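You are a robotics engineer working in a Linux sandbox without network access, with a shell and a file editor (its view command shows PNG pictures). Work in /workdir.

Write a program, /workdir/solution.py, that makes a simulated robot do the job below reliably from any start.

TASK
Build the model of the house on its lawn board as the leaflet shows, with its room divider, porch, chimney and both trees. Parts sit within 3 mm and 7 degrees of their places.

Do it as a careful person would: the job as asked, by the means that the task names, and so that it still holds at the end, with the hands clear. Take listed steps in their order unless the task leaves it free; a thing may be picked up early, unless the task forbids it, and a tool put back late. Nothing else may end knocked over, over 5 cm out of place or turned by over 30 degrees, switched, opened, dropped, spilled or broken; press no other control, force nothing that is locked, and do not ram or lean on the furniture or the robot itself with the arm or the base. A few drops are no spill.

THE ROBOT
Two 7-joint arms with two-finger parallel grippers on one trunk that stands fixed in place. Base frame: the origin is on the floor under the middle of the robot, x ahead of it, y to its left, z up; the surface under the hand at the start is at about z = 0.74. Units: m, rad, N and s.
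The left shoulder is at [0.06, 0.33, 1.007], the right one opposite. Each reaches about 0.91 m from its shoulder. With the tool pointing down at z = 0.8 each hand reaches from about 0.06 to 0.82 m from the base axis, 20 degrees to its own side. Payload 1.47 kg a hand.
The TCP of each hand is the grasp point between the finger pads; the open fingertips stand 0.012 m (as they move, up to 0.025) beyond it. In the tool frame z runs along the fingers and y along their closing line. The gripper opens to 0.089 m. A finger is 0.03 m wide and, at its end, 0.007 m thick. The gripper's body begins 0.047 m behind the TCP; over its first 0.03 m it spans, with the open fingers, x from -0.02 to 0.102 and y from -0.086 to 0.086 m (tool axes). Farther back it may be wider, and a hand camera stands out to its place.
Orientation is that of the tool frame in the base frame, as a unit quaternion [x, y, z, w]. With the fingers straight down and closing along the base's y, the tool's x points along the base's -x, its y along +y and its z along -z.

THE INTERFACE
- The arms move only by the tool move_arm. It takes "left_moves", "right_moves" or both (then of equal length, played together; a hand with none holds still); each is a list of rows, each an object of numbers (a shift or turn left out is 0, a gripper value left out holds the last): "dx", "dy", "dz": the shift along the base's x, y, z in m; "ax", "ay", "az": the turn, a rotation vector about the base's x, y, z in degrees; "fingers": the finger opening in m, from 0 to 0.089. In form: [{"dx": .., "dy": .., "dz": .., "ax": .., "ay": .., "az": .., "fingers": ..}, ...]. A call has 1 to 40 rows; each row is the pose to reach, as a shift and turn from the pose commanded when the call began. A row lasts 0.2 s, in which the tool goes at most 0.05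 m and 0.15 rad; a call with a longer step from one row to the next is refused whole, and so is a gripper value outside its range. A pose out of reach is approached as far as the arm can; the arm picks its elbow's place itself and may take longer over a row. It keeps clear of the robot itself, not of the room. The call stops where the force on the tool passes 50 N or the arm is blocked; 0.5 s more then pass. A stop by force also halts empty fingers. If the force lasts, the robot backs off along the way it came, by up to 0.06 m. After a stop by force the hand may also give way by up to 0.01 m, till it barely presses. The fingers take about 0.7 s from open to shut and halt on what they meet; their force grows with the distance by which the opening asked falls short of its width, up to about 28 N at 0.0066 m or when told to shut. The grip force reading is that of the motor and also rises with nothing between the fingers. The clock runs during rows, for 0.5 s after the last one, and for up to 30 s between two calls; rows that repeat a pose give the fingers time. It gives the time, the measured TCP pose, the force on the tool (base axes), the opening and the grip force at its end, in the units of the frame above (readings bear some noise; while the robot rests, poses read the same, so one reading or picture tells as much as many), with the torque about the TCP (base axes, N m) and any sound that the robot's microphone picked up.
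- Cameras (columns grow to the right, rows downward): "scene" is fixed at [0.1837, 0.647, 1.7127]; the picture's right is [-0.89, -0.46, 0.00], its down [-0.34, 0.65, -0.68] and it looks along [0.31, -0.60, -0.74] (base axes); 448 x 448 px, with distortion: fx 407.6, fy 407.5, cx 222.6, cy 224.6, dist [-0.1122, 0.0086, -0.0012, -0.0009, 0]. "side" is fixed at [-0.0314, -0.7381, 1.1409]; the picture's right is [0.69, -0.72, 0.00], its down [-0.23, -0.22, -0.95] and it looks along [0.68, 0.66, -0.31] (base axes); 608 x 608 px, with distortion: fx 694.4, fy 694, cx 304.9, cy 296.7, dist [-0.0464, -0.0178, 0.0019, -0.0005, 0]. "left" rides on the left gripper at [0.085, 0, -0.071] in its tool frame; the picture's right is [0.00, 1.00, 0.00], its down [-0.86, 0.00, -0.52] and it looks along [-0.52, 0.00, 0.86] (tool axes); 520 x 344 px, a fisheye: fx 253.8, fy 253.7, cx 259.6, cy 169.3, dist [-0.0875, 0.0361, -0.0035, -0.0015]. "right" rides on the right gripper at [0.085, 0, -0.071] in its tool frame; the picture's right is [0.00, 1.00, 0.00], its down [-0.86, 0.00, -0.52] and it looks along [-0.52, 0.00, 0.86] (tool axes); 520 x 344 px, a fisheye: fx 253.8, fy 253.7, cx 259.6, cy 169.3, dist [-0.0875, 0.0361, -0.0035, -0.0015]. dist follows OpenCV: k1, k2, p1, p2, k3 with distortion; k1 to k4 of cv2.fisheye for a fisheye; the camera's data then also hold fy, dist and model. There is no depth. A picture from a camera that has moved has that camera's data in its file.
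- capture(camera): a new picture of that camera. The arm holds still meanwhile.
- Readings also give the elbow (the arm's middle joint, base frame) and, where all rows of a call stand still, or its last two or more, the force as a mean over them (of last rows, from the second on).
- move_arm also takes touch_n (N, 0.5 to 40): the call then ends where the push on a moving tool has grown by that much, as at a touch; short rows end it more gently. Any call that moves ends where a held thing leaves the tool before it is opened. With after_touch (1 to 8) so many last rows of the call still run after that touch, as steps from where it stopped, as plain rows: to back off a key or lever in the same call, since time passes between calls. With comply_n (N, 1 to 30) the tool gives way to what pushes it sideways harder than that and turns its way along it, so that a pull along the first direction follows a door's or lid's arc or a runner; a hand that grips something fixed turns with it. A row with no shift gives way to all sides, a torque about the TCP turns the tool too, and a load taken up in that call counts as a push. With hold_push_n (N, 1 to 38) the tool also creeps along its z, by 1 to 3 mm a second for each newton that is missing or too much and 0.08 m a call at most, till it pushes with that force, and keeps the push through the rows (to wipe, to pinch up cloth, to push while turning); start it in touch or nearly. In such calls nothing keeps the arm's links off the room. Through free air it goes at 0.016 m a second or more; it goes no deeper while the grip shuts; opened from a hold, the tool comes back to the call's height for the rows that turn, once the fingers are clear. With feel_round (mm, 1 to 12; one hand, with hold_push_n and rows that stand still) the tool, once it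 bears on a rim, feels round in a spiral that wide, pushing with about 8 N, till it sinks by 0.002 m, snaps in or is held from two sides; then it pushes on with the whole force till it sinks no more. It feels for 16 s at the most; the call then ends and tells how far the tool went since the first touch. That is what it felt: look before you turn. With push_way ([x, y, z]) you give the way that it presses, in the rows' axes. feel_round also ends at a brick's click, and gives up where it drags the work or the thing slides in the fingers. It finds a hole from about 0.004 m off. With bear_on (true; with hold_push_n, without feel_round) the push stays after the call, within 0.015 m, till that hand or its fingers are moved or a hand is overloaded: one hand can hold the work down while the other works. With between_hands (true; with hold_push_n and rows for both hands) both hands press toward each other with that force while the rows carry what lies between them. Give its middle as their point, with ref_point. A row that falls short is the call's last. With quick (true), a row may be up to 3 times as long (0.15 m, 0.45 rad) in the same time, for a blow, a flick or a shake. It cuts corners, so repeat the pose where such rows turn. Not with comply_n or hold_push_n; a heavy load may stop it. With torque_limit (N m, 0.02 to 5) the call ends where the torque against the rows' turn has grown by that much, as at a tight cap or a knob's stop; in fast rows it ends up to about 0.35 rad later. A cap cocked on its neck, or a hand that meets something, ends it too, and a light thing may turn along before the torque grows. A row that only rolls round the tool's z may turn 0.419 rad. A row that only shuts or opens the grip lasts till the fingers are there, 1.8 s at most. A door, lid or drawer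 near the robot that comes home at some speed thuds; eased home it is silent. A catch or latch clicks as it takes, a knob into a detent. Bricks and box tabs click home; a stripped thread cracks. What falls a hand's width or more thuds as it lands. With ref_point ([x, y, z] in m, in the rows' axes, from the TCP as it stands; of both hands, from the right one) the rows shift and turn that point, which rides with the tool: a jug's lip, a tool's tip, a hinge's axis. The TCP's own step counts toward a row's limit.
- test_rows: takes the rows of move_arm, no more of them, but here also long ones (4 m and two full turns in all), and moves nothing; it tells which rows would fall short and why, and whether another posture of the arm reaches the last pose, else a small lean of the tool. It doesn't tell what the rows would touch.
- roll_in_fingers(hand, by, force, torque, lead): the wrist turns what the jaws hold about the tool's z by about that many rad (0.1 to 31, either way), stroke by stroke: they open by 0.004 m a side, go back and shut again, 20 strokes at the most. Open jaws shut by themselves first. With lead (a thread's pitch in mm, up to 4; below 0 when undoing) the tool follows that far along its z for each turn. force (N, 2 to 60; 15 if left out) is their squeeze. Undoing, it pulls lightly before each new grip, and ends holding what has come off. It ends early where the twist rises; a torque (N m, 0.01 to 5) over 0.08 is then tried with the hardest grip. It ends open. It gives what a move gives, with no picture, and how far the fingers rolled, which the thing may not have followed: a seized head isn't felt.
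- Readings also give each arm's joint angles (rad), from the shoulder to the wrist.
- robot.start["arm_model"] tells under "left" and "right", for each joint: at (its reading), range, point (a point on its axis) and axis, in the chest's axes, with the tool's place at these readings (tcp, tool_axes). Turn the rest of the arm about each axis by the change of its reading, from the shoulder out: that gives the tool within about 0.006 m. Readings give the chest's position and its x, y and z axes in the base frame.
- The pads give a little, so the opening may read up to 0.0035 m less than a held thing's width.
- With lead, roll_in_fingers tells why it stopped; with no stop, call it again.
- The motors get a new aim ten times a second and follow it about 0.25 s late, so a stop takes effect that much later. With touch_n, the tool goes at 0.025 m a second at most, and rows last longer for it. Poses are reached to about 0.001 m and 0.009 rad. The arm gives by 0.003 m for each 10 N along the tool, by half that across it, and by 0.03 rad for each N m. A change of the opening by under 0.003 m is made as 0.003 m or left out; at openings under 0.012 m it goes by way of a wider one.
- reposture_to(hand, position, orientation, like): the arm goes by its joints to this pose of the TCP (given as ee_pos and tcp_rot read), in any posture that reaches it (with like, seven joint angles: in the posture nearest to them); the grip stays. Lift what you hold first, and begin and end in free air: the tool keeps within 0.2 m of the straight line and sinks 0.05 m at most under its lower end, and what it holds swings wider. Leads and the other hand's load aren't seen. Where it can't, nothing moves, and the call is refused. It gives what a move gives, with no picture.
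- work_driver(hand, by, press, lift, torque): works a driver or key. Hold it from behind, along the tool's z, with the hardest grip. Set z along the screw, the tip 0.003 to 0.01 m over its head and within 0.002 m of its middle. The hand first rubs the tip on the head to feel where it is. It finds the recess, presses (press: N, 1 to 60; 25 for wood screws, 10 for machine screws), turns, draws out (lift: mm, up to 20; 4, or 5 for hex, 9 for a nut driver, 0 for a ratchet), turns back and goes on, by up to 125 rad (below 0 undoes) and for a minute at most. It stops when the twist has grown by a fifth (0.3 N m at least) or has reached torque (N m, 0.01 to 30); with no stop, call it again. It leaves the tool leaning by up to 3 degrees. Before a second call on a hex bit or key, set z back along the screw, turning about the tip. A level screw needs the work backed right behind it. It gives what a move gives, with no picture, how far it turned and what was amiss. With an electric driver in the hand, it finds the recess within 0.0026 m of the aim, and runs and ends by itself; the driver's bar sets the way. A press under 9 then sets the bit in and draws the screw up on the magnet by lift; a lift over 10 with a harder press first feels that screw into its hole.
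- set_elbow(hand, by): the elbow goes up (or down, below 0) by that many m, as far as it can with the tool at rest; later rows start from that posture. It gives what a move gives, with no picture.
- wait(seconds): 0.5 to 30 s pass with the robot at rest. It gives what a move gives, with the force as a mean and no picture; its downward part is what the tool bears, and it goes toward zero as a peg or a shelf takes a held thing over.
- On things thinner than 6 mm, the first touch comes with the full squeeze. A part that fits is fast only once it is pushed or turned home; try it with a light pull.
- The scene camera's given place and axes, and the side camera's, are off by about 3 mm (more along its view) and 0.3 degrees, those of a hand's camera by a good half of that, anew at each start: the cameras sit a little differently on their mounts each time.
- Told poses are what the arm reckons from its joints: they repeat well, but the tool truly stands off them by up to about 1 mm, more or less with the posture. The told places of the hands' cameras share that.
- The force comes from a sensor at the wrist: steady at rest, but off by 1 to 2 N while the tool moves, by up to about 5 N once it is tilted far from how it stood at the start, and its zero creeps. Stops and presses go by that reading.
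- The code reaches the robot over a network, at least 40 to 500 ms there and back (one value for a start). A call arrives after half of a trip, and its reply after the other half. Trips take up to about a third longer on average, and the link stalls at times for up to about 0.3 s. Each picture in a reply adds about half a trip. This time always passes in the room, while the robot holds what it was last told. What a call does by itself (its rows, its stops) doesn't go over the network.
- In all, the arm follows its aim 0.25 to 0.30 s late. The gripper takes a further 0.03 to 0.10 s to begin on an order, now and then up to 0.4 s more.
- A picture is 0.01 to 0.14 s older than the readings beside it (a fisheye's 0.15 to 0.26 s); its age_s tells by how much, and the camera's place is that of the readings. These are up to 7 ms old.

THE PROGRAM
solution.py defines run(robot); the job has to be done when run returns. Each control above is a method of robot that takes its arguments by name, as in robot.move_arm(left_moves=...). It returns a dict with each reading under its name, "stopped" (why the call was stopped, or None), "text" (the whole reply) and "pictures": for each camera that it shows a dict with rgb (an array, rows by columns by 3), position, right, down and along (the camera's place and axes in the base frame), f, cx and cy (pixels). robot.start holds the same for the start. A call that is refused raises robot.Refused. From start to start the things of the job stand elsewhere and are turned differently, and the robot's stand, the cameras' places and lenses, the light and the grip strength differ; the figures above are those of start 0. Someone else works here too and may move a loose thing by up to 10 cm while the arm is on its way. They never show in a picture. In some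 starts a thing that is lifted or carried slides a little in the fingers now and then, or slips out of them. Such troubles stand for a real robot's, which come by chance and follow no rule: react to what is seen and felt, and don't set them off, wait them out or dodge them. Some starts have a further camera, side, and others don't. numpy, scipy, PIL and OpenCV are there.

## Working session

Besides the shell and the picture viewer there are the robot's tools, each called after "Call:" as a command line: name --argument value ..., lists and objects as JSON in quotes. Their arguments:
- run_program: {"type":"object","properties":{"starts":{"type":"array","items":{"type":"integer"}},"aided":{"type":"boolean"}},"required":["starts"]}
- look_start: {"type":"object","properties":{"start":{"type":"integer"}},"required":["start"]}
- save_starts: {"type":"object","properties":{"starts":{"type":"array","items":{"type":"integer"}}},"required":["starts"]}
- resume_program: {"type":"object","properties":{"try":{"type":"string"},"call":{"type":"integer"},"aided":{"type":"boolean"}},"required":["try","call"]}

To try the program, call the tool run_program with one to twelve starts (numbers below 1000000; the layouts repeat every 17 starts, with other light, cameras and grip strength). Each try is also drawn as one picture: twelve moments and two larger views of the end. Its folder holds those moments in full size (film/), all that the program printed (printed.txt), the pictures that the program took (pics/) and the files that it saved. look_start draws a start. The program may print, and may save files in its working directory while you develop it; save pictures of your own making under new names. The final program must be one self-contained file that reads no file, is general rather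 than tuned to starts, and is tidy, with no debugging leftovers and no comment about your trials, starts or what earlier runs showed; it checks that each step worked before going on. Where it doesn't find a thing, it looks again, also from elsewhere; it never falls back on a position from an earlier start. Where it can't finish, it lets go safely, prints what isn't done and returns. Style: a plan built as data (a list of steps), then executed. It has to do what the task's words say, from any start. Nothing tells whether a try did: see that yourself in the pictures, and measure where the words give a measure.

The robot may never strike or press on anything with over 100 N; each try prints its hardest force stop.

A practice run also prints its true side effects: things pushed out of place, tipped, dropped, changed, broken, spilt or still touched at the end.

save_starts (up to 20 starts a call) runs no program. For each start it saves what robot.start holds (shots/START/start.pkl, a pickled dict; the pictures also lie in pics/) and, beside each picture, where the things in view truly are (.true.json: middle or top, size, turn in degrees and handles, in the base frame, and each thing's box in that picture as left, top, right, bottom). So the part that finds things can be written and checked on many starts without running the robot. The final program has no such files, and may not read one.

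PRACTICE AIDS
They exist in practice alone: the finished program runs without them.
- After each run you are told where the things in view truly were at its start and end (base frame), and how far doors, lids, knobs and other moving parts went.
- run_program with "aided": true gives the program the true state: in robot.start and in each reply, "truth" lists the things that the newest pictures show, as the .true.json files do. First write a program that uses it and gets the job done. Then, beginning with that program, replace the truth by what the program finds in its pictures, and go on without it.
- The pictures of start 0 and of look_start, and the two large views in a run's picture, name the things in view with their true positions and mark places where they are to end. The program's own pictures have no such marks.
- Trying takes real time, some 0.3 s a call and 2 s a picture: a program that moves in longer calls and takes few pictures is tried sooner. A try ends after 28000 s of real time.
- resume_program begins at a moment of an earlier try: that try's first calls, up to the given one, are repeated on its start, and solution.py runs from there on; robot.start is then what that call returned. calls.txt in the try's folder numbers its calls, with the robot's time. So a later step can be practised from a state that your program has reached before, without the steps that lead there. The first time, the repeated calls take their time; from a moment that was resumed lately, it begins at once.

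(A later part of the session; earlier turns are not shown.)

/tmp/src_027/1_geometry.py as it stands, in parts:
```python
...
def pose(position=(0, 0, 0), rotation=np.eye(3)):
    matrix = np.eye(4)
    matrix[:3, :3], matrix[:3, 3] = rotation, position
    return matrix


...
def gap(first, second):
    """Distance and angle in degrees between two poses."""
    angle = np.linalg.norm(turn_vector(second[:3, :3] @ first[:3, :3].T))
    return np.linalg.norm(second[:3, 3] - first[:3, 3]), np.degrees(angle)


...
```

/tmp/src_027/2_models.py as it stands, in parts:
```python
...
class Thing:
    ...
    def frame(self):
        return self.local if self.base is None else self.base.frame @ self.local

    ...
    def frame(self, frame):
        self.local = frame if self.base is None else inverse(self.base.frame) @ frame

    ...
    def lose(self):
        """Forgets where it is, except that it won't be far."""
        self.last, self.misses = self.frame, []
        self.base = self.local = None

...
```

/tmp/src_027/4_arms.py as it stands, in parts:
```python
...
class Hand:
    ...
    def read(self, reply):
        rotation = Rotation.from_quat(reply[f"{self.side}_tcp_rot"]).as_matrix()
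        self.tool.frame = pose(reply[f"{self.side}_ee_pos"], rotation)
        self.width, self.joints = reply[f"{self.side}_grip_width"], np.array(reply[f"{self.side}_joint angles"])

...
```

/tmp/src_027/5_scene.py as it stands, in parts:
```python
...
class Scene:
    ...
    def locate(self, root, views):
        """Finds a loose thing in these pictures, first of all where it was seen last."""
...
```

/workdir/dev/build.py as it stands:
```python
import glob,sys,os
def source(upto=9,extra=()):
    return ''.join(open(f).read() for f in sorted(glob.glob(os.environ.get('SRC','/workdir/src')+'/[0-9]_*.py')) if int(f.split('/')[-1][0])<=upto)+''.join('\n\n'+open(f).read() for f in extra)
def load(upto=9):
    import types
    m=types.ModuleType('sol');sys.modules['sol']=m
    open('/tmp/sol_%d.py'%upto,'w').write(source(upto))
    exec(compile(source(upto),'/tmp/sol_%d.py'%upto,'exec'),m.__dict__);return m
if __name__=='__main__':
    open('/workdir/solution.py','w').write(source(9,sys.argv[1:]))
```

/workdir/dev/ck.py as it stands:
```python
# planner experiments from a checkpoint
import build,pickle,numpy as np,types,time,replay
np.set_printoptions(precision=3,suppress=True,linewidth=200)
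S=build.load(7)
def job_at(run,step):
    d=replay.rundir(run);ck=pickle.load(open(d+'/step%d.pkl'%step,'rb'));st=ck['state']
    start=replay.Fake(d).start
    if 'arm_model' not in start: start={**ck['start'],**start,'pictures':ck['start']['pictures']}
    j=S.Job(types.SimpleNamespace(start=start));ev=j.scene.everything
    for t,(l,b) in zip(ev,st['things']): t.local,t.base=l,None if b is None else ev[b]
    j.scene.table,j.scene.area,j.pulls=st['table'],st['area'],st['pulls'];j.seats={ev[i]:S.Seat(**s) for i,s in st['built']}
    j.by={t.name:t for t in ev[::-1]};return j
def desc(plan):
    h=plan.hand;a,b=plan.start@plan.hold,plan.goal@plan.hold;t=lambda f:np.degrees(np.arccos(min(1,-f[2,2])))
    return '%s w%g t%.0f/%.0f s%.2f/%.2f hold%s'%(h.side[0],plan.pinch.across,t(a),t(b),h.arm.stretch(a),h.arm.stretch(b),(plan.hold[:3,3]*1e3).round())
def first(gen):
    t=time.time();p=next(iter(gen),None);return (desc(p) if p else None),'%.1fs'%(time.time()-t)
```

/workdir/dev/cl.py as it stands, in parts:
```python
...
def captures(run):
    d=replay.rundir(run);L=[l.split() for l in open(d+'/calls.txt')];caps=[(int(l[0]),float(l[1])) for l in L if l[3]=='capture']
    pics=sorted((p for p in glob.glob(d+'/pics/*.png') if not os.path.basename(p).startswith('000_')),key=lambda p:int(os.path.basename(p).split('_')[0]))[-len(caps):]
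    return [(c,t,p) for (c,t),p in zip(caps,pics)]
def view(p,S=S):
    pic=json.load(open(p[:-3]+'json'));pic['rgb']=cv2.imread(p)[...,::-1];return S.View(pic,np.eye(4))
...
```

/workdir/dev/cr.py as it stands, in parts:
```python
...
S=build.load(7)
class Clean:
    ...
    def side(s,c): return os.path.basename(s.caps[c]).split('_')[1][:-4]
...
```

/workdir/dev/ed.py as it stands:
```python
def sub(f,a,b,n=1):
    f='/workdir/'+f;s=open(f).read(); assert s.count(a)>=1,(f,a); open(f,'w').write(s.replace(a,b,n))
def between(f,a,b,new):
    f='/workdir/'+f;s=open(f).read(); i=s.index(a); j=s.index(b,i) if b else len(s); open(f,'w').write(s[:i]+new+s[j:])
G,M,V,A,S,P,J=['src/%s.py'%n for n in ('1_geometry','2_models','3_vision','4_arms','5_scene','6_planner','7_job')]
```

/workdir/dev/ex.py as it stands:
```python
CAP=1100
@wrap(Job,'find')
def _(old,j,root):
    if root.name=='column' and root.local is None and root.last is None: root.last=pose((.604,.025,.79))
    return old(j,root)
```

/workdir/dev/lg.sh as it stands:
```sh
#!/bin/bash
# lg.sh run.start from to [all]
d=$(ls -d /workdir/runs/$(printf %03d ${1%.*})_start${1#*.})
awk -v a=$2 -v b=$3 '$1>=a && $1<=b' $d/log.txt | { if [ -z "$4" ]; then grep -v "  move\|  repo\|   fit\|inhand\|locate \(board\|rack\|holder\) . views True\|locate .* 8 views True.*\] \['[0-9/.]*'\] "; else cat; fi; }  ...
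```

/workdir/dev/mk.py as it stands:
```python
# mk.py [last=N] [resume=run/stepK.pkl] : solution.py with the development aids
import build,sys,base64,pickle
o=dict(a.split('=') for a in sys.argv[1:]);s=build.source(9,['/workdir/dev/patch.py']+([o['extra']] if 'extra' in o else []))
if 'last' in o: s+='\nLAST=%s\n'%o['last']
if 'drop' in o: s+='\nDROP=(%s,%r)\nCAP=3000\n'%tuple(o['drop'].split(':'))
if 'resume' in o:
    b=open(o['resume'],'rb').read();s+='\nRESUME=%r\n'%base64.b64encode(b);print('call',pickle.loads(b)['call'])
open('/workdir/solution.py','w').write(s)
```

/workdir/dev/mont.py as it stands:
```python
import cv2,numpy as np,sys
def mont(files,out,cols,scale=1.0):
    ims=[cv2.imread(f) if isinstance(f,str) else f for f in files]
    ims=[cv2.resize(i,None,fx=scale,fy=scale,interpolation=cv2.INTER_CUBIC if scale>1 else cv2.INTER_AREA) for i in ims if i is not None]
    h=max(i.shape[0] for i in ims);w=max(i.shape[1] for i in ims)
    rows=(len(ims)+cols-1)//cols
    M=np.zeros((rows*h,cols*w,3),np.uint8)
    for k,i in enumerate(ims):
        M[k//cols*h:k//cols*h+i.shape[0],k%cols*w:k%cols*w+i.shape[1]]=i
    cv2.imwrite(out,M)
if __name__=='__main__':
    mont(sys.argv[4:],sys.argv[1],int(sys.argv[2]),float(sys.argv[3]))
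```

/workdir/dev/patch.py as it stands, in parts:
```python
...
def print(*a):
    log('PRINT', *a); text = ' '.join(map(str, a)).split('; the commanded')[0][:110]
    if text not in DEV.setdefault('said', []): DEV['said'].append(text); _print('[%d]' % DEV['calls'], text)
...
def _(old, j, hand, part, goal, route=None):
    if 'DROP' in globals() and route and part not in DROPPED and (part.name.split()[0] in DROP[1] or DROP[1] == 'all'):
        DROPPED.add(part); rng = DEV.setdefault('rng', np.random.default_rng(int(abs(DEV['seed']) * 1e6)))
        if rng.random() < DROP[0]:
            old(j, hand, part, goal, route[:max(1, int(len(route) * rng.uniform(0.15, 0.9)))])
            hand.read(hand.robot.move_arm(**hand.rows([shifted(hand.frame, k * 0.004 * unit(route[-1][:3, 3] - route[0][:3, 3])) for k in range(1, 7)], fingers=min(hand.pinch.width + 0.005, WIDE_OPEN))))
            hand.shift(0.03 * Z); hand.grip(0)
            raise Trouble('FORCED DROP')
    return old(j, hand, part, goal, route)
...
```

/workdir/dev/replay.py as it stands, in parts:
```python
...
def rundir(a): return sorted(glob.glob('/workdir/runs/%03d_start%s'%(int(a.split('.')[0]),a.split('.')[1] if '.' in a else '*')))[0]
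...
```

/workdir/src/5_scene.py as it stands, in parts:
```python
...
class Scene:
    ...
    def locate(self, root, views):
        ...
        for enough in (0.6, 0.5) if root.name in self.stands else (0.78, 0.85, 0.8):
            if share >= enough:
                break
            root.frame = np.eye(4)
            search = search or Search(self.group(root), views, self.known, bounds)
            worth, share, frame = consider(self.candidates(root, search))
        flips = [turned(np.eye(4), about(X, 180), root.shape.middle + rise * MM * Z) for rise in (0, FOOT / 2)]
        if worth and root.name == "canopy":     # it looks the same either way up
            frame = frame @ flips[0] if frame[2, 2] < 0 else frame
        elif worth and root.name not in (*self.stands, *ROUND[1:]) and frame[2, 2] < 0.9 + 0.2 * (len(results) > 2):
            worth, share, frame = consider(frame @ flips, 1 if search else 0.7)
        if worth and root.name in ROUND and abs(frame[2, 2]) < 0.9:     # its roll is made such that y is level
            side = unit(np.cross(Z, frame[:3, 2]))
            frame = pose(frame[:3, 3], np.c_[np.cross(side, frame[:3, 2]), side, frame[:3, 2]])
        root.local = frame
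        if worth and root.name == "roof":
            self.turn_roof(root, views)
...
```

```bash
cd /workdir/dev; W=200 ./lg.sh 32.151 560 700 | grep -v confirm | head -40; W=160 ./lg.sh 32.151 616 626 all | grep move; cat ../runs/027_start157/printed.txt; python3 -c "
import cl
print([(c,t) for c,t,p in cl.captures('27.157')][-110:])"; cat cl.py
```

```text
 597 1256 STEP 10 build column real 1 cpu 1
 618 1296 locate column 8 views True [616.7 25. 763.9] tilt 90 true[2.7 -2. -2.1] t90 NEW [53/0.86, 14/0.64, 55/0.85, 53/0.86, 73/0.85, 14/0.62, 31/0.74, 31/0.74] 7.4s
 618 1296 SLIDE column
 621 1330 locate column 1 views True [618.4 26. 763.1] tilt 89 true[4.4 -1. -2.9] t90 [1.9 1.1 -1.2 0.8 0.1 0.3] [36/0.89, 20/0.80, 8/0.67] 0.2s
 623 1338 text move_arm stopped in row 18 (right hand): the force on the tool changed by as much as was asked; the commanded pose now lies on the rows line, as far along as the tool got
 625 1341 PRINT column: there was no way to take it from where it lay
 626 1342 grip r 0.012 w12.0 F [0.5, 0.4, 0.1]
 648 1384 locate column 8 views True [617.2 105.3 767.6] tilt 83 true[1.2 -1.7 2.6] t90 NEW [42/0.80, 42/0.80, 48/0.85, 55/0.87, 2/0.51, 33/0.78, 32/0.77] 6.7s
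 655 1408 TAKE column left tilt 43/40 stretch 0.74/0.80 hold [-21.9 -0. 54.5] to [601. 26.2 753.6]
 659 1422 locate column 1 views True [615.9 108.4 766.5] tilt 90 true[-0.1 1.4 1.5] t90 [-3.1 2.8 2.7 -6.7 0. -3.3] [19/0.95, 11/0.82, ] 0.1s
 661 1426 locate column 1 views True [616.7 109. 766.5] tilt 90 true[0.7 2. 1.5] t90 [1. 0.7 -0.1 0. -0. 0.4] [57/0.99, 14/0.72, 3/0.54] 0.2s
 665 1432 text move_arm stopped in row 3 (left hand): the force on the tool changed by as much as was asked; the commanded pose now lies on the rows line, as far along as the tool got
 666 1433 hover -1.1 [0.1 0.5 -0.1]
 667 1434 grip l 0 w9.7 F [0.3, 0.6, 2.1]
 674 1445 sight column on board [-28.3 -53.7 40.6] lean [2.7 -2.3] yaw 135.2 true[-0.8 -1.1 0.8] t0
 681 1456 sight column on board [-27.1 -55.2 3.1] lean [0.2 0.2] yaw 135.0 true[-0.7 -0.6 0.4] t3
 686 1467 text move_arm stopped in row 12 (left hand): the force on the tool changed by as much as was asked; the commanded pose now lies on the rows line, as far along as the tool got
 688 1467 sight column on board [-26.9 -53.7 -8.4] lean [0. 0.] yaw 135.0 true[-0.3 -0.7 1.1] t2
 689 1472 grip l 0.020999999999999998 w20.7 F [0.0, 0.2, 0.3]
 692 1474 PRINT The house is built.
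 692 1474 END real 338 cpu 73
 617 1296 move r by [-199.9 -0.3 0.3] err [-0.7 0.2 -0.1 0.2 -0.3 0.6] F [0.5, 0.2, 0.2] w88.3 
 620 1330 move r by [-0.6 0.2 -167. ] err [-0.2 -0.3 -0.3 0.2 -0. -0.2] F [0.6, 0.4, 0.2] w0.0 
 622 1334 move r by [3.9 0.7 -44.8] err [-0.5 0.6 0.6 0.2 -0.5 -0. ] F [0.6, 0.5, -0.1] w0.0 5
 623 1338 text move_arm stopped in row 18 (right hand): the force on the tool changed by as much as was asked; the commanded pose now lies on the rows line, as 
 623 1338 move r by [2.9 166. -0.3] err [-1.4 -83.6 -0.5 0.1 -0. 0. ] F [0.4, 0.7, 0.0] w0.0 4
 624 1340 move r by [-0.1 -3. 0. ] err [-0.4 -1.1 0.1 -0.1 0. -0. ] F [0.6, 0.6, 0.1] w0.0 
 625 1341 move r by [-4.3 -0.1 44.8] err [0.1 0.3 0. 0. 0. 0. ] F [0.7, 0.5, 0.0] w0.0 
pull on the board: the canopy did not stay where it was laid
canopy: it has moved
canopy: it is not where it was
canopy: it has moved
canopy: it has moved
canopy: it has moved
The house is built.
[(448, 725.4), (453, 734.3), (455, 736.9), (464, 750.5), (465, 750.6), (471, 760.2), (472, 760.4), (477, 769.6), (478, 769.7), (481, 775.3), (482, 775.5), (487, 784.3), (491, 790.0), (495, 827.4), (497, 831.2), (502, 837.9), (506, 843.4), (510, 878.9), (515, 887.7), (517, 890.4), (519, 893.4), (521, 895.3), (525, 906.2), (527, 908.3), (529, 910.6), (531, 912.5), (535, 920.8), (537, 922.9), (539, 926.0), (541, 928.4), (545, 934.5), (547, 936.4), (549, 939.6), (551, 942.7), (554, 971.3), (558, 977.8), (562, 1014.9), (564, 1018.5), (569, 1025.5), (573, 1031.4), (577, 1069.5), (579, 1072.5), (584, 1082.3), (588, 1087.9), (592, 1125.0), (594, 1128.6), (604, 1145.2), (605, 1145.3), (610, 1153.4), (615, 1163.0), (619, 1168.8), (623, 1173.9), (627, 1186.8), (629, 1190.7), (638, 1203.5), (639, 1203.7), (645, 1212.2), (646, 1212.4), (652, 1220.8), (653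, 1221.0), (659, 1233.6), (660, 1233.8), (663, 1242.1), (664, 1242.2), (669, 1255.9), (671, 1258.8), (680, 1272.9), (681, 1273.0), (687, 1282.8), (688, 1283.0), (694, 1294.7), (695, 1294.8), (698, 1302.6), (699, 1302.7), (704, 1311.2), (706, 1313.0), (715, 1326.4), (716, 1326.5), (722, 1335.8), (723, 1335.9), (730, 1348.0), (731, 1348.1), (737, 1358.4), (738, 1358.6), (741, 1364.7), (742, 1364.8), (748, 1380.3), (753, 1389.2), (757, 1398.6), (759, 1401.4), (768, 1414.4), (769, 1414.5), (775, 1425.1), (776, 1425.2), (781, 1435.1), (782, 1435.3), (785, 1441.6), (786, 1441.8), (791, 1454.4), (793, 1457.8), (803, 1474.7), (804, 1474.8), (810, 1485.5), (811, 1485.7), (817, 1496.8), (818, 1496.9), (821, 1503.8), (822, 1504.0), (827, 1515.9), (831, 1521.1)]
# cl.py run.start t0 t1 x y z radius [side] [every]: crops round a point from the pictures of a clean run
import sys,glob,os,json,cv2,numpy as np,build,replay
from mont import mont
S=build.load(3)
def captures(run):
    d=replay.rundir(run);L=[l.split() for l in open(d+'/calls.txt')];caps=[(int(l[0]),float(l[1])) for l in L if l[3]=='capture']
    pics=sorted((p for p in glob.glob(d+'/pics/*.png') if not os.path.basename(p).startswith('000_')),key=lambda p:int(os.path.basename(p).split('_')[0]))[-len(caps):]
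    return [(c,t,p) for (c,t),p in zip(caps,pics)]
def view(p,S=S):
    pic=json.load(open(p[:-3]+'json'));pic['rgb']=cv2.imread(p)[...,::-1];return S.View(pic,np.eye(4))
if __name__=='__main__':
    a=sys.argv;t0,t1=map(float,a[2:4]);c=np.array(list(map(float,a[4:7])));rad=float(a[7]);side=a[8] if len(a)>8 else '';ims=[];size=150
    for call,t,p in captures(a[1]):
        if t0<=t<=t1 and side in os.path.basename(p):
            v=view(p);px=v.project(c);d=np.linalg.norm(c-v.origin)
            if not v.shows(px) or d>float(os.environ.get('D',0.33)): continue
            r=int(rad*254/d);im=cv2.getRectSubPix(np.clip(255*(v.image[...,::-1]/255)**.7,0,255).astype(np.uint8),(2*r,2*r),tuple(map(float,px)))
            im=cv2.resize(im,(size,size),interpolation=cv2.INTER_CUBIC)[::-1,::-1].copy();cv2.putText(im,'%d%s %.0f'%(call,os.path.basename(p).split('_')[1][0],t),(3,12),0,.4,(0,0,255),1);ims.append(im)
    ims=ims[::int(a[9]) if len(a)>9 else 1];print(len(ims));mont(ims[:60],'/workdir/view/a.png',10)
```

View /workdir/runs/032_start151/film.png

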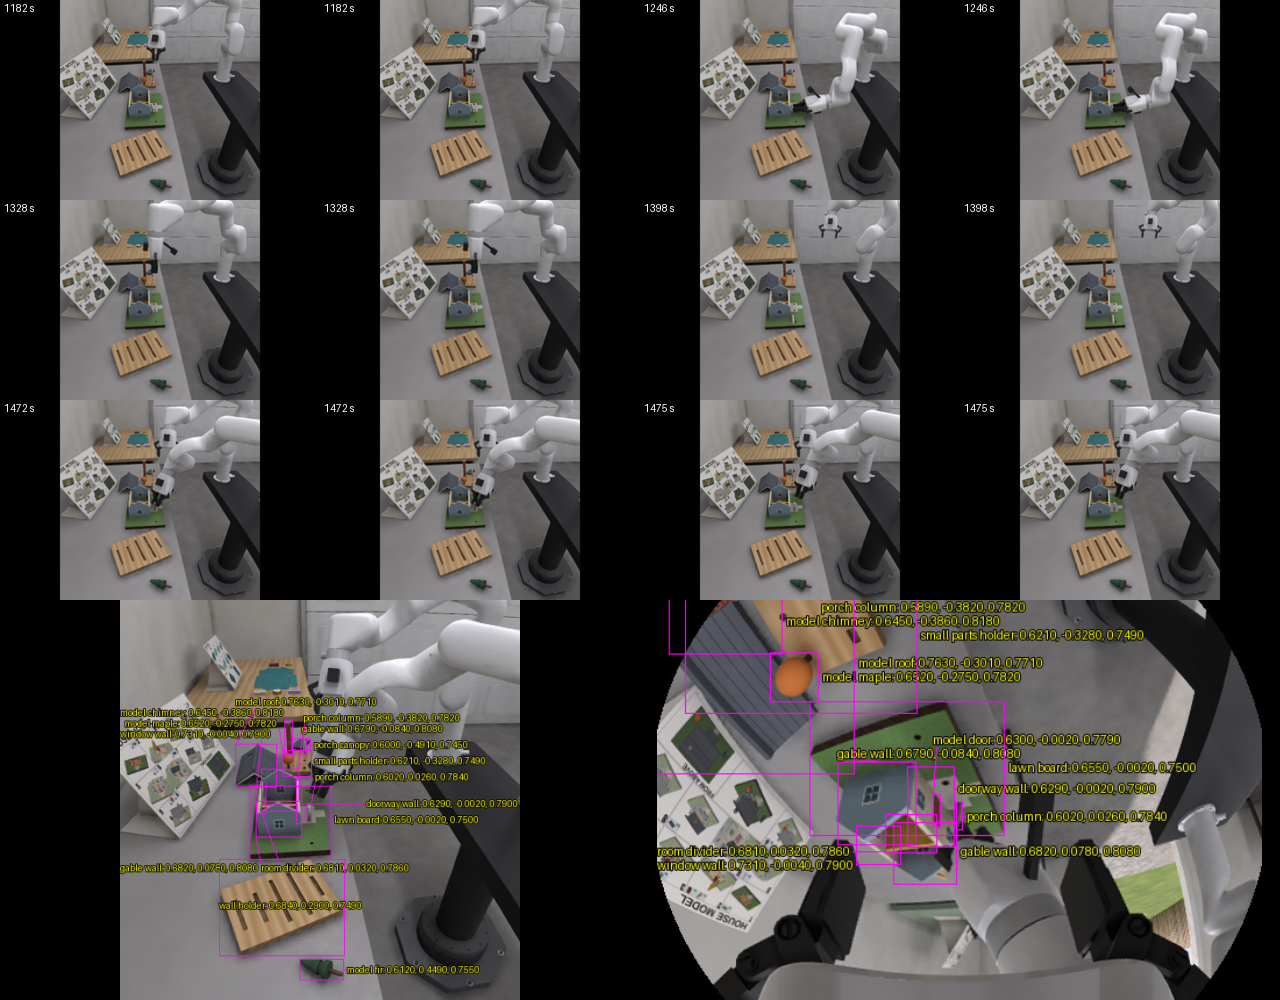

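```bash
cd /workdir/dev; export OMP_NUM_THREADS=1 OPENBLAS_NUM_THREADS=1; cat > x.py <<'EOF'
import cl,cv2,os,numpy as np
from mont import mont
caps={c:(t,p) for c,t,p in cl.captures('27.157')};ims=[]
print([(c,caps[c][0]) for c in caps if 150<c<330])
for c in (495,497,510,554,562,564,577,579,592,594,604,605):
    im=cv2.imread(caps[c][1])[::-1,::-1].copy();im=np.clip(255*(im/255)**.8,0,255).astype(np.uint8);cv2.putText(im,'%d %s %s'%(c,os.path.basename(caps[c][1])[-9:-4],(cl.view(caps[c][1]).origin*1e3).round()),(3,14),0,.5,(0,0,255),1);ims.append(cv2.resize(im,(416,275)))
mont(ims,'/workdir/view/a.png',4)
EOF
python3 x.py
```

```text
[(151, 249.7), (157, 259.6), (158, 259.7), (164, 269.9), (165, 270.1), (171, 281.6), (172, 281.7), (175, 288.5), (176, 288.6), (181, 302.5), (183, 305.6), (195, 326.1), (196, 326.3), (201, 335.0), (206, 344.1), (208, 347.5), (218, 363.9), (219, 364.1), (224, 372.0), (232, 385.1), (234, 387.1), (236, 389.4), (238, 391.4), (242, 402.3), (244, 404.4), (246, 406.5), (248, 408.5), (251, 422.7), (255, 428.7), (258, 434.6), (260, 437.1), (266, 445.3), (271, 450.9), (275, 457.9), (277, 460.6), (286, 474.6), (287, 474.8), (293, 483.6), (294, 483.8), (298, 492.1), (299, 492.2), (303, 500.7), (304, 500.8), (307, 506.9), (308, 507.0), (313, 515.8), (315, 518.1), (324, 534.6), (325, 534.7)]
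```

View /workdir/view/a.png

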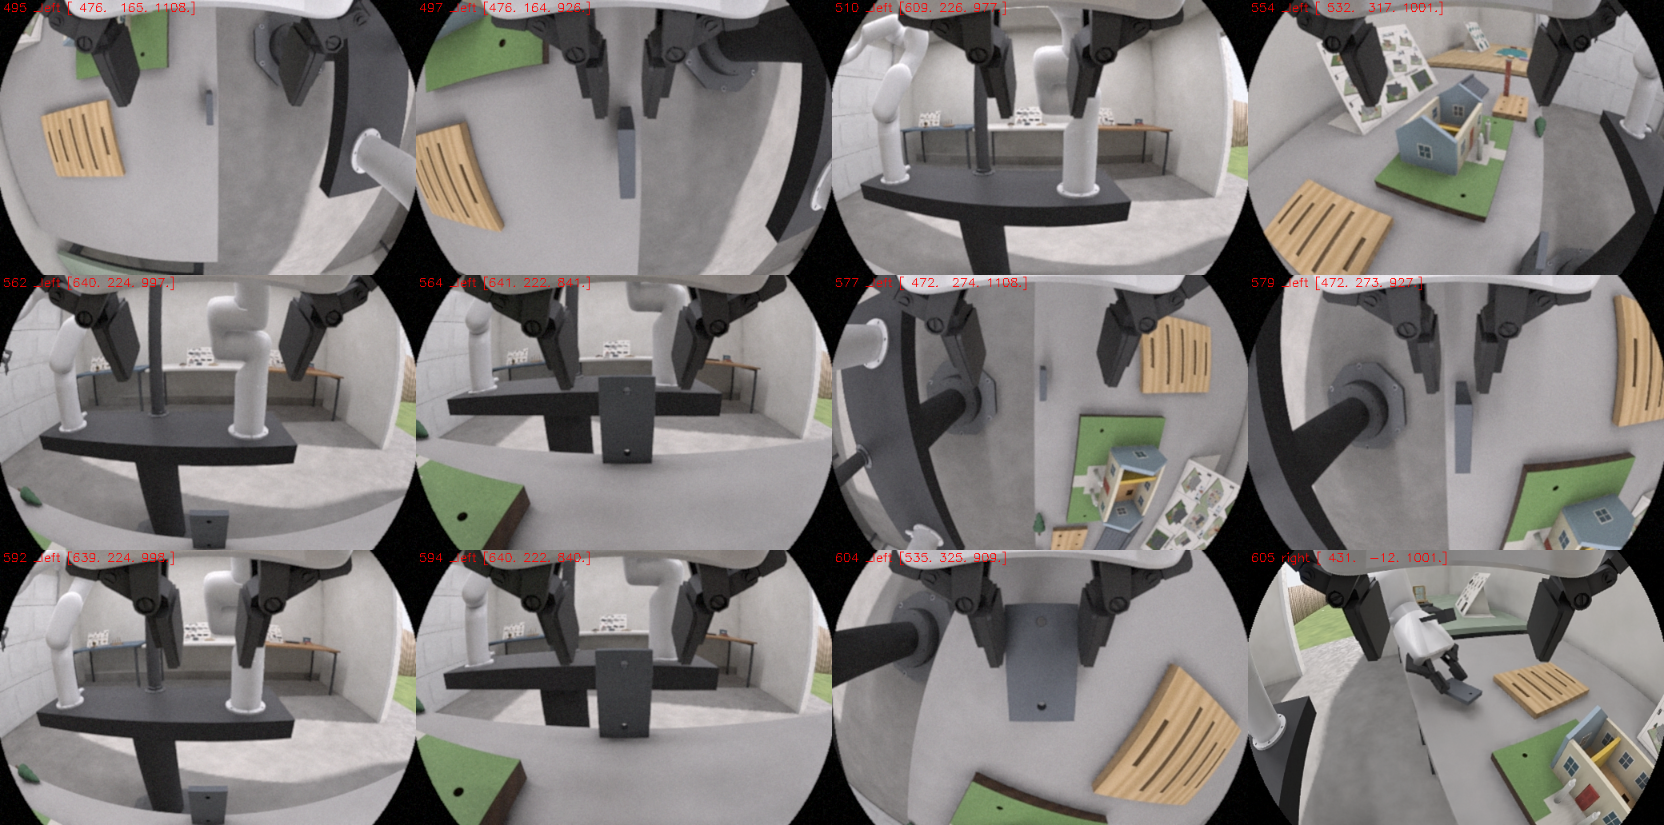

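```bash
cd /workdir/dev; export OMP_NUM_THREADS=1 OPENBLAS_NUM_THREADS=1; cat > x.py <<'EOF'
from cr import *
from mont import mont
np.set_printoptions(precision=3,suppress=True,linewidth=200)
c=Clean('27.157');ims=[]
for k in (206,208,218,219,224,232):
    im=cv2.imread(c.caps[k])[::-1,::-1].copy();im=np.clip(255*(im/255)**.8,0,255).astype(np.uint8);cv2.putText(im,'%d %s'%(k,c.side(k)),(3,14),0,.5,(0,0,255),1);ims.append(im)
mont(ims,'/workdir/view/a.png',3)
sc=c.sc;can=[t for t in sc.parts if t.name=='canopy'][0];print(can.middle)
for t in sc.everything:
    if t is not can and t.base is None: t.local=None
can.lose();can.last=S.pose((.47,.22,.78))
for k,w in ((495,.0887),(497,.021),(562,.0887),(564,.06),(577,.0887),(579,.021),(592,.06),(594,.06)):
    before=can.local;ok=sc.locate(can,[c.view(k,w)]);print(k,ok,can.middle,'z axis',can.frame[:3,2],before is not None and np.round(S.gap(before,can.frame),3))
EOF
python3 x.py
```

```text
[0.519 0.138 0.744]
495 True [0.475 0.218 0.779] z axis [-1.    -0.023  0.018] False
497 True [0.476 0.216 0.779] z axis [1.    0.014 0.   ] [  0.009 178.954]
562 True [0.475 0.219 0.779] z axis [1.    0.014 0.   ] [0.003 0.043]
564 False [0.475 0.219 0.779] z axis [1.    0.014 0.   ] [0. 0.]
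577 True [0.477 0.221 0.779] z axis [-1.    -0.011  0.   ] [  0.012 179.964]
579 True [0.476 0.221 0.779] z axis [1.    0.012 0.001] [  0.011 179.918]
592 True [0.474 0.22  0.779] z axis [1.   0.01 0.  ] [0.002 0.093]
594 False [0.474 0.22  0.779] z axis [1.   0.01 0.  ] [0. 0.]
```

View /workdir/view/a.png

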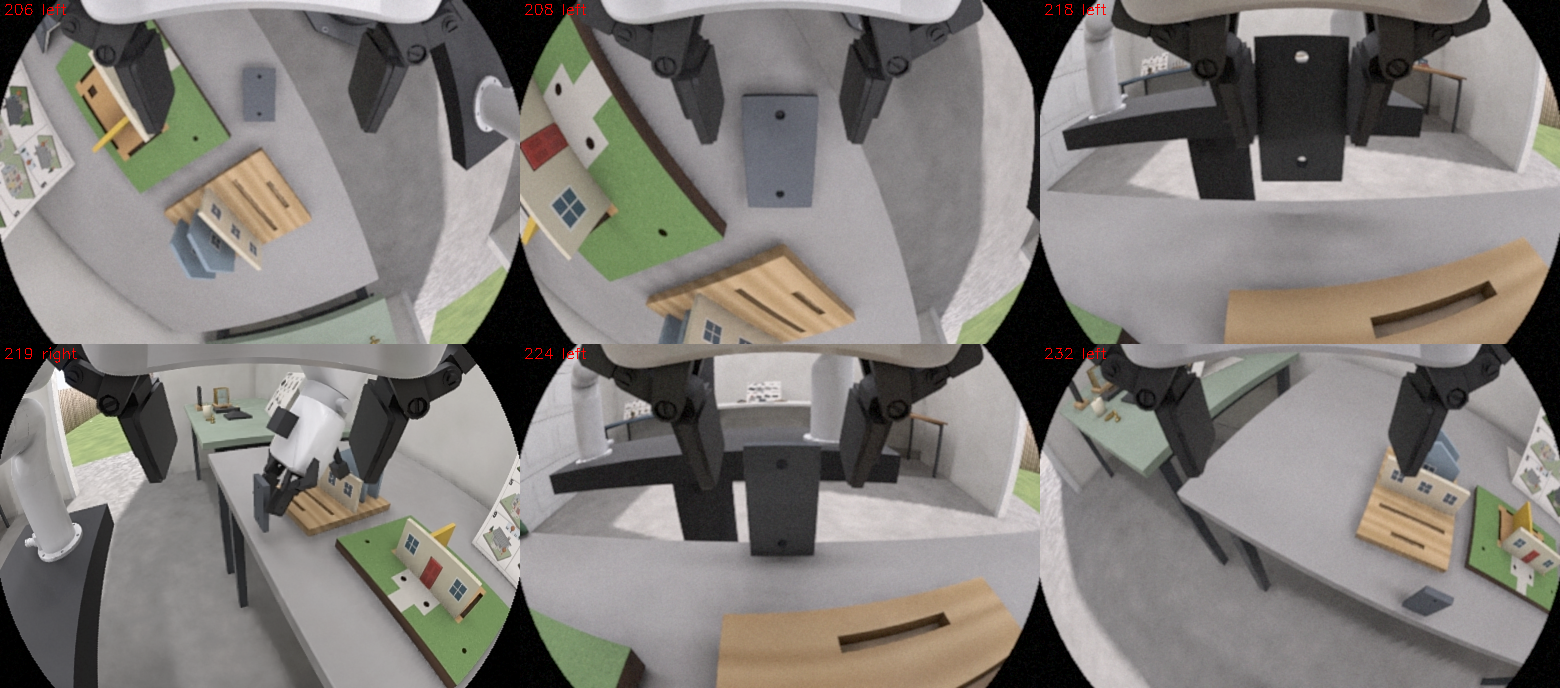

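```bash
cd /workdir/dev; export OMP_NUM_THREADS=1 OPENBLAS_NUM_THREADS=1; python3 - <<'EOF'
from ed import *
sub(S,"frame = frame @ flips[0] if frame[2, 2] < 0 else frame","frame = frame @ flips[0] if frame[2, 2] < -0.3 else frame")
EOF
grep -l SLIDE ../runs/019*/log.txt ../runs/02*/log.txt | while read f; do r=$(basename $(dirname $f)); grep SLIDE $f | awk -v r=$r '{split(r,a,"_start"); printf "%d.%s:%s ", a[1],a[2],$1}'; done > /tmp/slidecases.txt; python3 - <<'EOF'
import os,replay
c=[a for a in open('/tmp/slidecases.txt').read().split() if os.path.exists(replay.rundir(a.split(':')[0])+'/case%s.pkl'%a.split(':')[1]) and not a.startswith('29.')]
print(len(c),c);open('/tmp/slidecases.txt','w').write(' '.join(c))
EOF
```

```text
39 ['19.102:312', '19.102:342', '19.107:268', '19.107:298', '19.107:328', '19.107:348', '19.107:368', '19.107:388', '19.107:408', '19.107:428', '19.107:448', '19.109:437', '19.110:290', '19.110:321', '19.110:351', '19.111:141', '19.111:448', '19.112:299', '19.112:349', '19.112:354', '19.112:403', '20.116:71', '20.116:131', '20.117:466', '20.122:378', '20.122:392', '20.122:406', '20.122:442', '21.127:276', '21.127:314', '21.127:352', '21.127:390', '21.127:428', '21.127:466', '21.127:504', '21.127:542', '21.127:580', '21.127:618', '21.136:271']
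```

```bash
cd /workdir/dev; export OMP_NUM_THREADS=1 OPENBLAS_NUM_THREADS=1; C="19.102:312 19.102:342 19.107:268 19.107:328 19.109:437 19.110:290 19.110:351 19.111:141 19.111:448 19.112:299 20.116:71 20.116:131 20.117:466 21.127:276 21.127:352 21.136:271"; (SRC=/tmp/src_027 timeout 570 python3 pl.py $C > /tmp/pl_old.txt 2>&1 &); sleep 2; timeout 570 python3 pl.py $C > /tmp/pl_new.txt 2>&1; cut -c1-230 /tmp/pl_old.txt; echo; cut -c1-230 /tmp/pl_new.txt
```

```text
19.102:312 gable 5s PUSH [-20.   1.] z3 | PUSH [-20.   1.] z7 | HAND l w80 t0/45 s0.87/0.57 hold[  0.  13. -11.] | BRING gable r w8 t46/10 s0.50/0.91 hold[-30.   0.  93.]
19.102:342 gable 3s PUSH [-15. -13.] z6 | HAND l w80 t0/45 s0.88/0.57 hold[  0.  13. -11.] | BRING gable r w8 t46/10 s0.50/0.91 hold[-30.   0.  93.]
19.107:268 gable 5s PUSH [ 0. 20.] z86 | PUSH [ -0. -20.] z66 | PUSH [ 0. 20.] z86
19.107:328 gable 10s NOSLIDE
19.109:437 canopy 71s RUB [-20.   0.] z36 | BRING canopy l w80 t0/0 s0.71/0.77 hold[23.  0. 20.]
19.110:290 gable 13s RUB [-30.   3.] z28 | HAND l w80 t0/45 s0.73/0.56 hold[ -0.  15. -11.] | BRING gable r w8 t45/0 s0.60/0.86 hold[  0.   0. 109.]
19.110:351 gable 13s PUSH [ -2. -20.] z21 | HAND l w80 t0/45 s0.73/0.56 hold[  0.  13. -11.] | BRING gable r w8 t45/0 s0.60/0.86 hold[  0.   0. 109.]
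19.111:141 doorway wall 13s PUSH [-20.   0.] z22 | LAY doorway wall r w75 t0/90 s0.95/0.57 hold[43. 15. 37.] tilt90 | BRING doorway wall r w8 t50/40 s0.63/0.82 hold[ 9.  0. 75.]
19.111:448 gable 14s PUSH [-50.   0.] z22 | HAND l w80 t1/45 s0.89/0.66 hold[  0.  13. -11.] | BRING gable r w8 t46/10 s0.59/0.91 hold[-30.  -0.  93.]
19.112:299 column 3s RUB [-141. -142.] z15 | LAY column r w10 t6/0 s0.87/0.81 hold[-22.   6.  56.] tilt90 | BRING column r w10 t40/50 s0.73/0.74 hold[-25.   7.  49.]
20.116:71 divider 16s PUSH [-36. -34.] z65 | HAND l w68 t25/45 s0.88/0.74 hold[  0. -18.  34.] | BRING divider r w8 t69/60 s0.45/0.83 hold[59.  0. 70.]
20.116:131 divider 30s RUB [-35.  36.] z10 | HAND l w68 t0/45 s0.67/0.76 hold[18. 17. 34.] | BRING divider r w8 t48/20 s0.56/0.97 hold[-43.   0.  84.]
20.117:466 column 12s NOSLIDE
21.127:276 gable 20s PUSH [-19.  23.] z21 | PUSH [-85.  85.] z23 | HAND l w80 t0/45 s0.62/0.56 hold[  0.  13. -11.] | BRING gable r w8 t45/0 s0.60/0.86 hold[  0.   0. 109.]
21.127:352 gable 16s PUSH [-21.  21.] z2 | HAND l w80 t0/45 s0.75/0.56 hold[  0. -13. -11.] | BRING gable r w8 t45/0 s0.60/0.86 hold[  0.   0. 109.]
21.136:271 gable 11s PUSH [-85.  85.] z24 | HAND l w80 t0/45 s0.74/0.57 hold[  0. -13. -10.] | BRING gable r w8 t46/10 s0.50/0.91 hold[30. -0. 93.]

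19.102:312 gable 8s PUSH [-20.   1.] z3 | PUSH [-20.   1.] z7 | HAND l w80 t0/45 s0.87/0.57 hold[  0.  13. -11.] | BRING gable r w8 t46/10 s0.50/0.91 hold[-30.   0.  93.]
19.102:342 gable 5s PUSH [-15. -13.] z6 | HAND l w80 t0/45 s0.88/0.57 hold[  0.  13. -11.] | BRING gable r w8 t46/10 s0.50/0.91 hold[-30.   0.  93.]
19.107:268 gable 34s PUSH [ 0. 20.] z86 | PUSH [ -0. -20.] z66 | PUSH [ 0. 20.] z86
19.107:328 gable 9s NOSLIDE
19.109:437 canopy 72s RUB [-20.   0.] z36 | BRING canopy l w80 t0/0 s0.71/0.77 hold[23.  0. 20.]
19.110:290 gable 16s RUB [-30.   3.] z28 | HAND l w80 t0/45 s0.73/0.56 hold[ -0.  15. -11.] | BRING gable r w8 t45/0 s0.60/0.86 hold[  0.   0. 109.]
19.110:351 gable 14s PUSH [ -2. -20.] z20 | HAND l w80 t0/45 s0.73/0.56 hold[  0.  13. -11.] | BRING gable r w8 t45/0 s0.60/0.86 hold[  0.   0. 109.]
19.111:141 doorway wall 15s PUSH [-20.   0.] z25 | LAY doorway wall r w75 t0/90 s0.95/0.57 hold[43. 15. 37.] tilt90 | BRING doorway wall r w8 t50/40 s0.63/0.82 hold[ 9.  0. 75.]
19.111:448 gable 15s PUSH [-50.   0.] z21 | HAND l w80 t1/45 s0.89/0.66 hold[  0.  13. -11.] | BRING gable r w8 t46/10 s0.59/0.91 hold[-30.  -0.  93.]
19.112:299 column 3s PUSH [-141. -142.] z5 | LAY column r w10 t6/0 s0.87/0.81 hold[-22.   6.  56.] tilt90 | BRING column r w10 t40/50 s0.73/0.74 hold[-25.   7.  49.]
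20.116:71 divider 21s PUSH [-36. -34.] z65 | HAND l w68 t25/45 s0.88/0.74 hold[  0. -18.  34.] | BRING divider r w8 t69/60 s0.45/0.83 hold[59.  0. 70.]
20.116:131 divider 29s PUSH [-35.  36.] z4 | HAND l w68 t0/45 s0.67/0.76 hold[18. 17. 34.] | BRING divider r w8 t48/20 s0.56/0.97 hold[-43.   0.  84.]
20.117:466 column 5s NOSLIDE
21.127:276 gable 24s PUSH [-19.  23.] z4 | PUSH [-85.  85.] z21 | HAND l w80 t0/45 s0.62/0.56 hold[  0.  13. -11.] | BRING gable r w8 t45/0 s0.60/0.86 hold[  0.   0. 109.]
21.127:352 gable 17s PUSH [-21.  21.] z2 | HAND l w80 t0/45 s0.75/0.56 hold[  0. -13. -11.] | BRING gable r w8 t45/0 s0.60/0.86 hold[  0.   0. 109.]
21.136:271 gable 12s PUSH [-85.  85.] z23 | HAND l w80 t0/45 s0.74/0.57 hold[  0. -13. -10.] | BRING gable r w8 t46/10 s0.50/0.91 hold[30. -0. 93.]
```

```bash
cd /workdir/dev; export OMP_NUM_THREADS=1 OPENBLAS_NUM_THREADS=1; python3 case.py 20.117:466 20.122:378 19.107:268 19.107:328; W=200 ./lg.sh 20.117 425 560 | grep -v "confirm\|locate \(roof\|canopy\|maple\|fir\|board\|rack\|holder\)" | head -30
```

```text
20.117:466 column [ 895. -195.  746.] tilt 90 true [297.   8. -26.] 0
20.122:378 column [ 812. -263.  746.] tilt 90 true [ 236. -240.  -38.] 0
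19.107:268 gable [848. 195. 795.] tilt 90 true [ 1. -0.  0.] 90
19.107:328 gable [901. 122. 744.] tilt 90 true [-0.  0.  0.] 90
 431 700 grip r 0 w9.9 F [0.5, 0.5, 0.7]
 436 707 grip r 0 w0.0 F [0.3, 0.7, 0.5]
 436 707 PRINT column: FORCED DROP
 437 708 grip r 0.012 w12.0 F [0.3, 0.7, 0.2]
 459 743 locate column 8 views True [895.2 -194.9 745.7] tilt 90 true[297.2 8.1 -26.3] t0 NEW [21/0.81, 6/0.61, 7/0.74, 8/0.76, 23/0.85, 10/0.76, 17/0.79, 11/0.74, 3/0.56, 7/0.61, 17/0.56, 25/0.83, 21
 466 765 SLIDE column
 466 765 PRINT column: there was no way to take it from where it lay
 478 804 text move_arm left hand out of reach, approached as far as the arm can: row 9 (row 9: joint 7 at its end (1 is at the shoulder); short by 0.044 m and 0.07 rad)
 479 806 PRINT column: the left hand cant reach that far
 489 820 text move_arm left hand out of reach, approached as far as the arm can: row 9 (row 9: joint 7 at its end (1 is at the shoulder); short by 0.044 m and 0.07 rad)
 490 821 PRINT column: the left hand cant reach that far
 500 836 text move_arm left hand out of reach, approached as far as the arm can: row 9 (row 9: joint 7 at its end (1 is at the shoulder); short by 0.044 m and 0.07 rad)
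 501 838 PRINT column: the left hand cant reach that far
 511 852 text move_arm left hand out of reach, approached as far as the arm can: row 9 (row 9: joint 7 at its end (1 is at the shoulder); short by 0.044 m and 0.07 rad)
 512 854 PRINT column: the left hand cant reach that far
 522 869 text move_arm left hand out of reach, approached as far as the arm can: row 9 (row 9: joint 7 at its end (1 is at the shoulder); short by 0.044 m and 0.07 rad)
 523 872 PRINT column: the left hand cant reach that far
 533 885 text move_arm left hand out of reach, approached as far as the arm can: row 9 (row 9: joint 7 at its end (1 is at the shoulder); short by 0.044 m and 0.07 rad)
 534 887 PRINT column: the left hand cant reach that far
 544 901 text move_arm left hand out of reach, approached as far as the arm can: row 9 (row 9: joint 7 at its end (1 is at the shoulder); short by 0.044 m and 0.07 rad)
 545 903 PRINT column: the left hand cant reach that far
 555 919 text move_arm left hand out of reach, approached as far as the arm can: row 9 (row 9: joint 7 at its end (1 is at the shoulder); short by 0.044 m and 0.07 rad)
 556 921 PRINT column: the left hand cant reach that far
```

View /workdir/view/a.png

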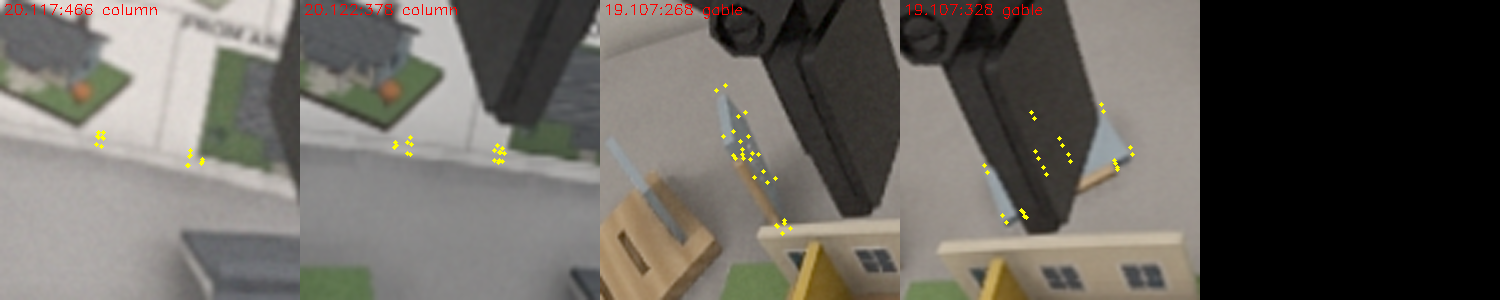

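```bash
cd /workdir/dev; export OMP_NUM_THREADS=1 OPENBLAS_NUM_THREADS=1; sed -i "s/rng.uniform(0.15, 0.9)/rng.uniform(*globals().get('SHARE', (0.15, 0.9)))/" patch.py; printf "REAL=1500\nSHARE=(0.55,1.05)\n" > ex.py; python3 mk.py last=12 drop=1:column extra=ex.py; python3 -c "import ast;ast.parse(open('/workdir/solution.py').read())"
```

```text
(no output)
```

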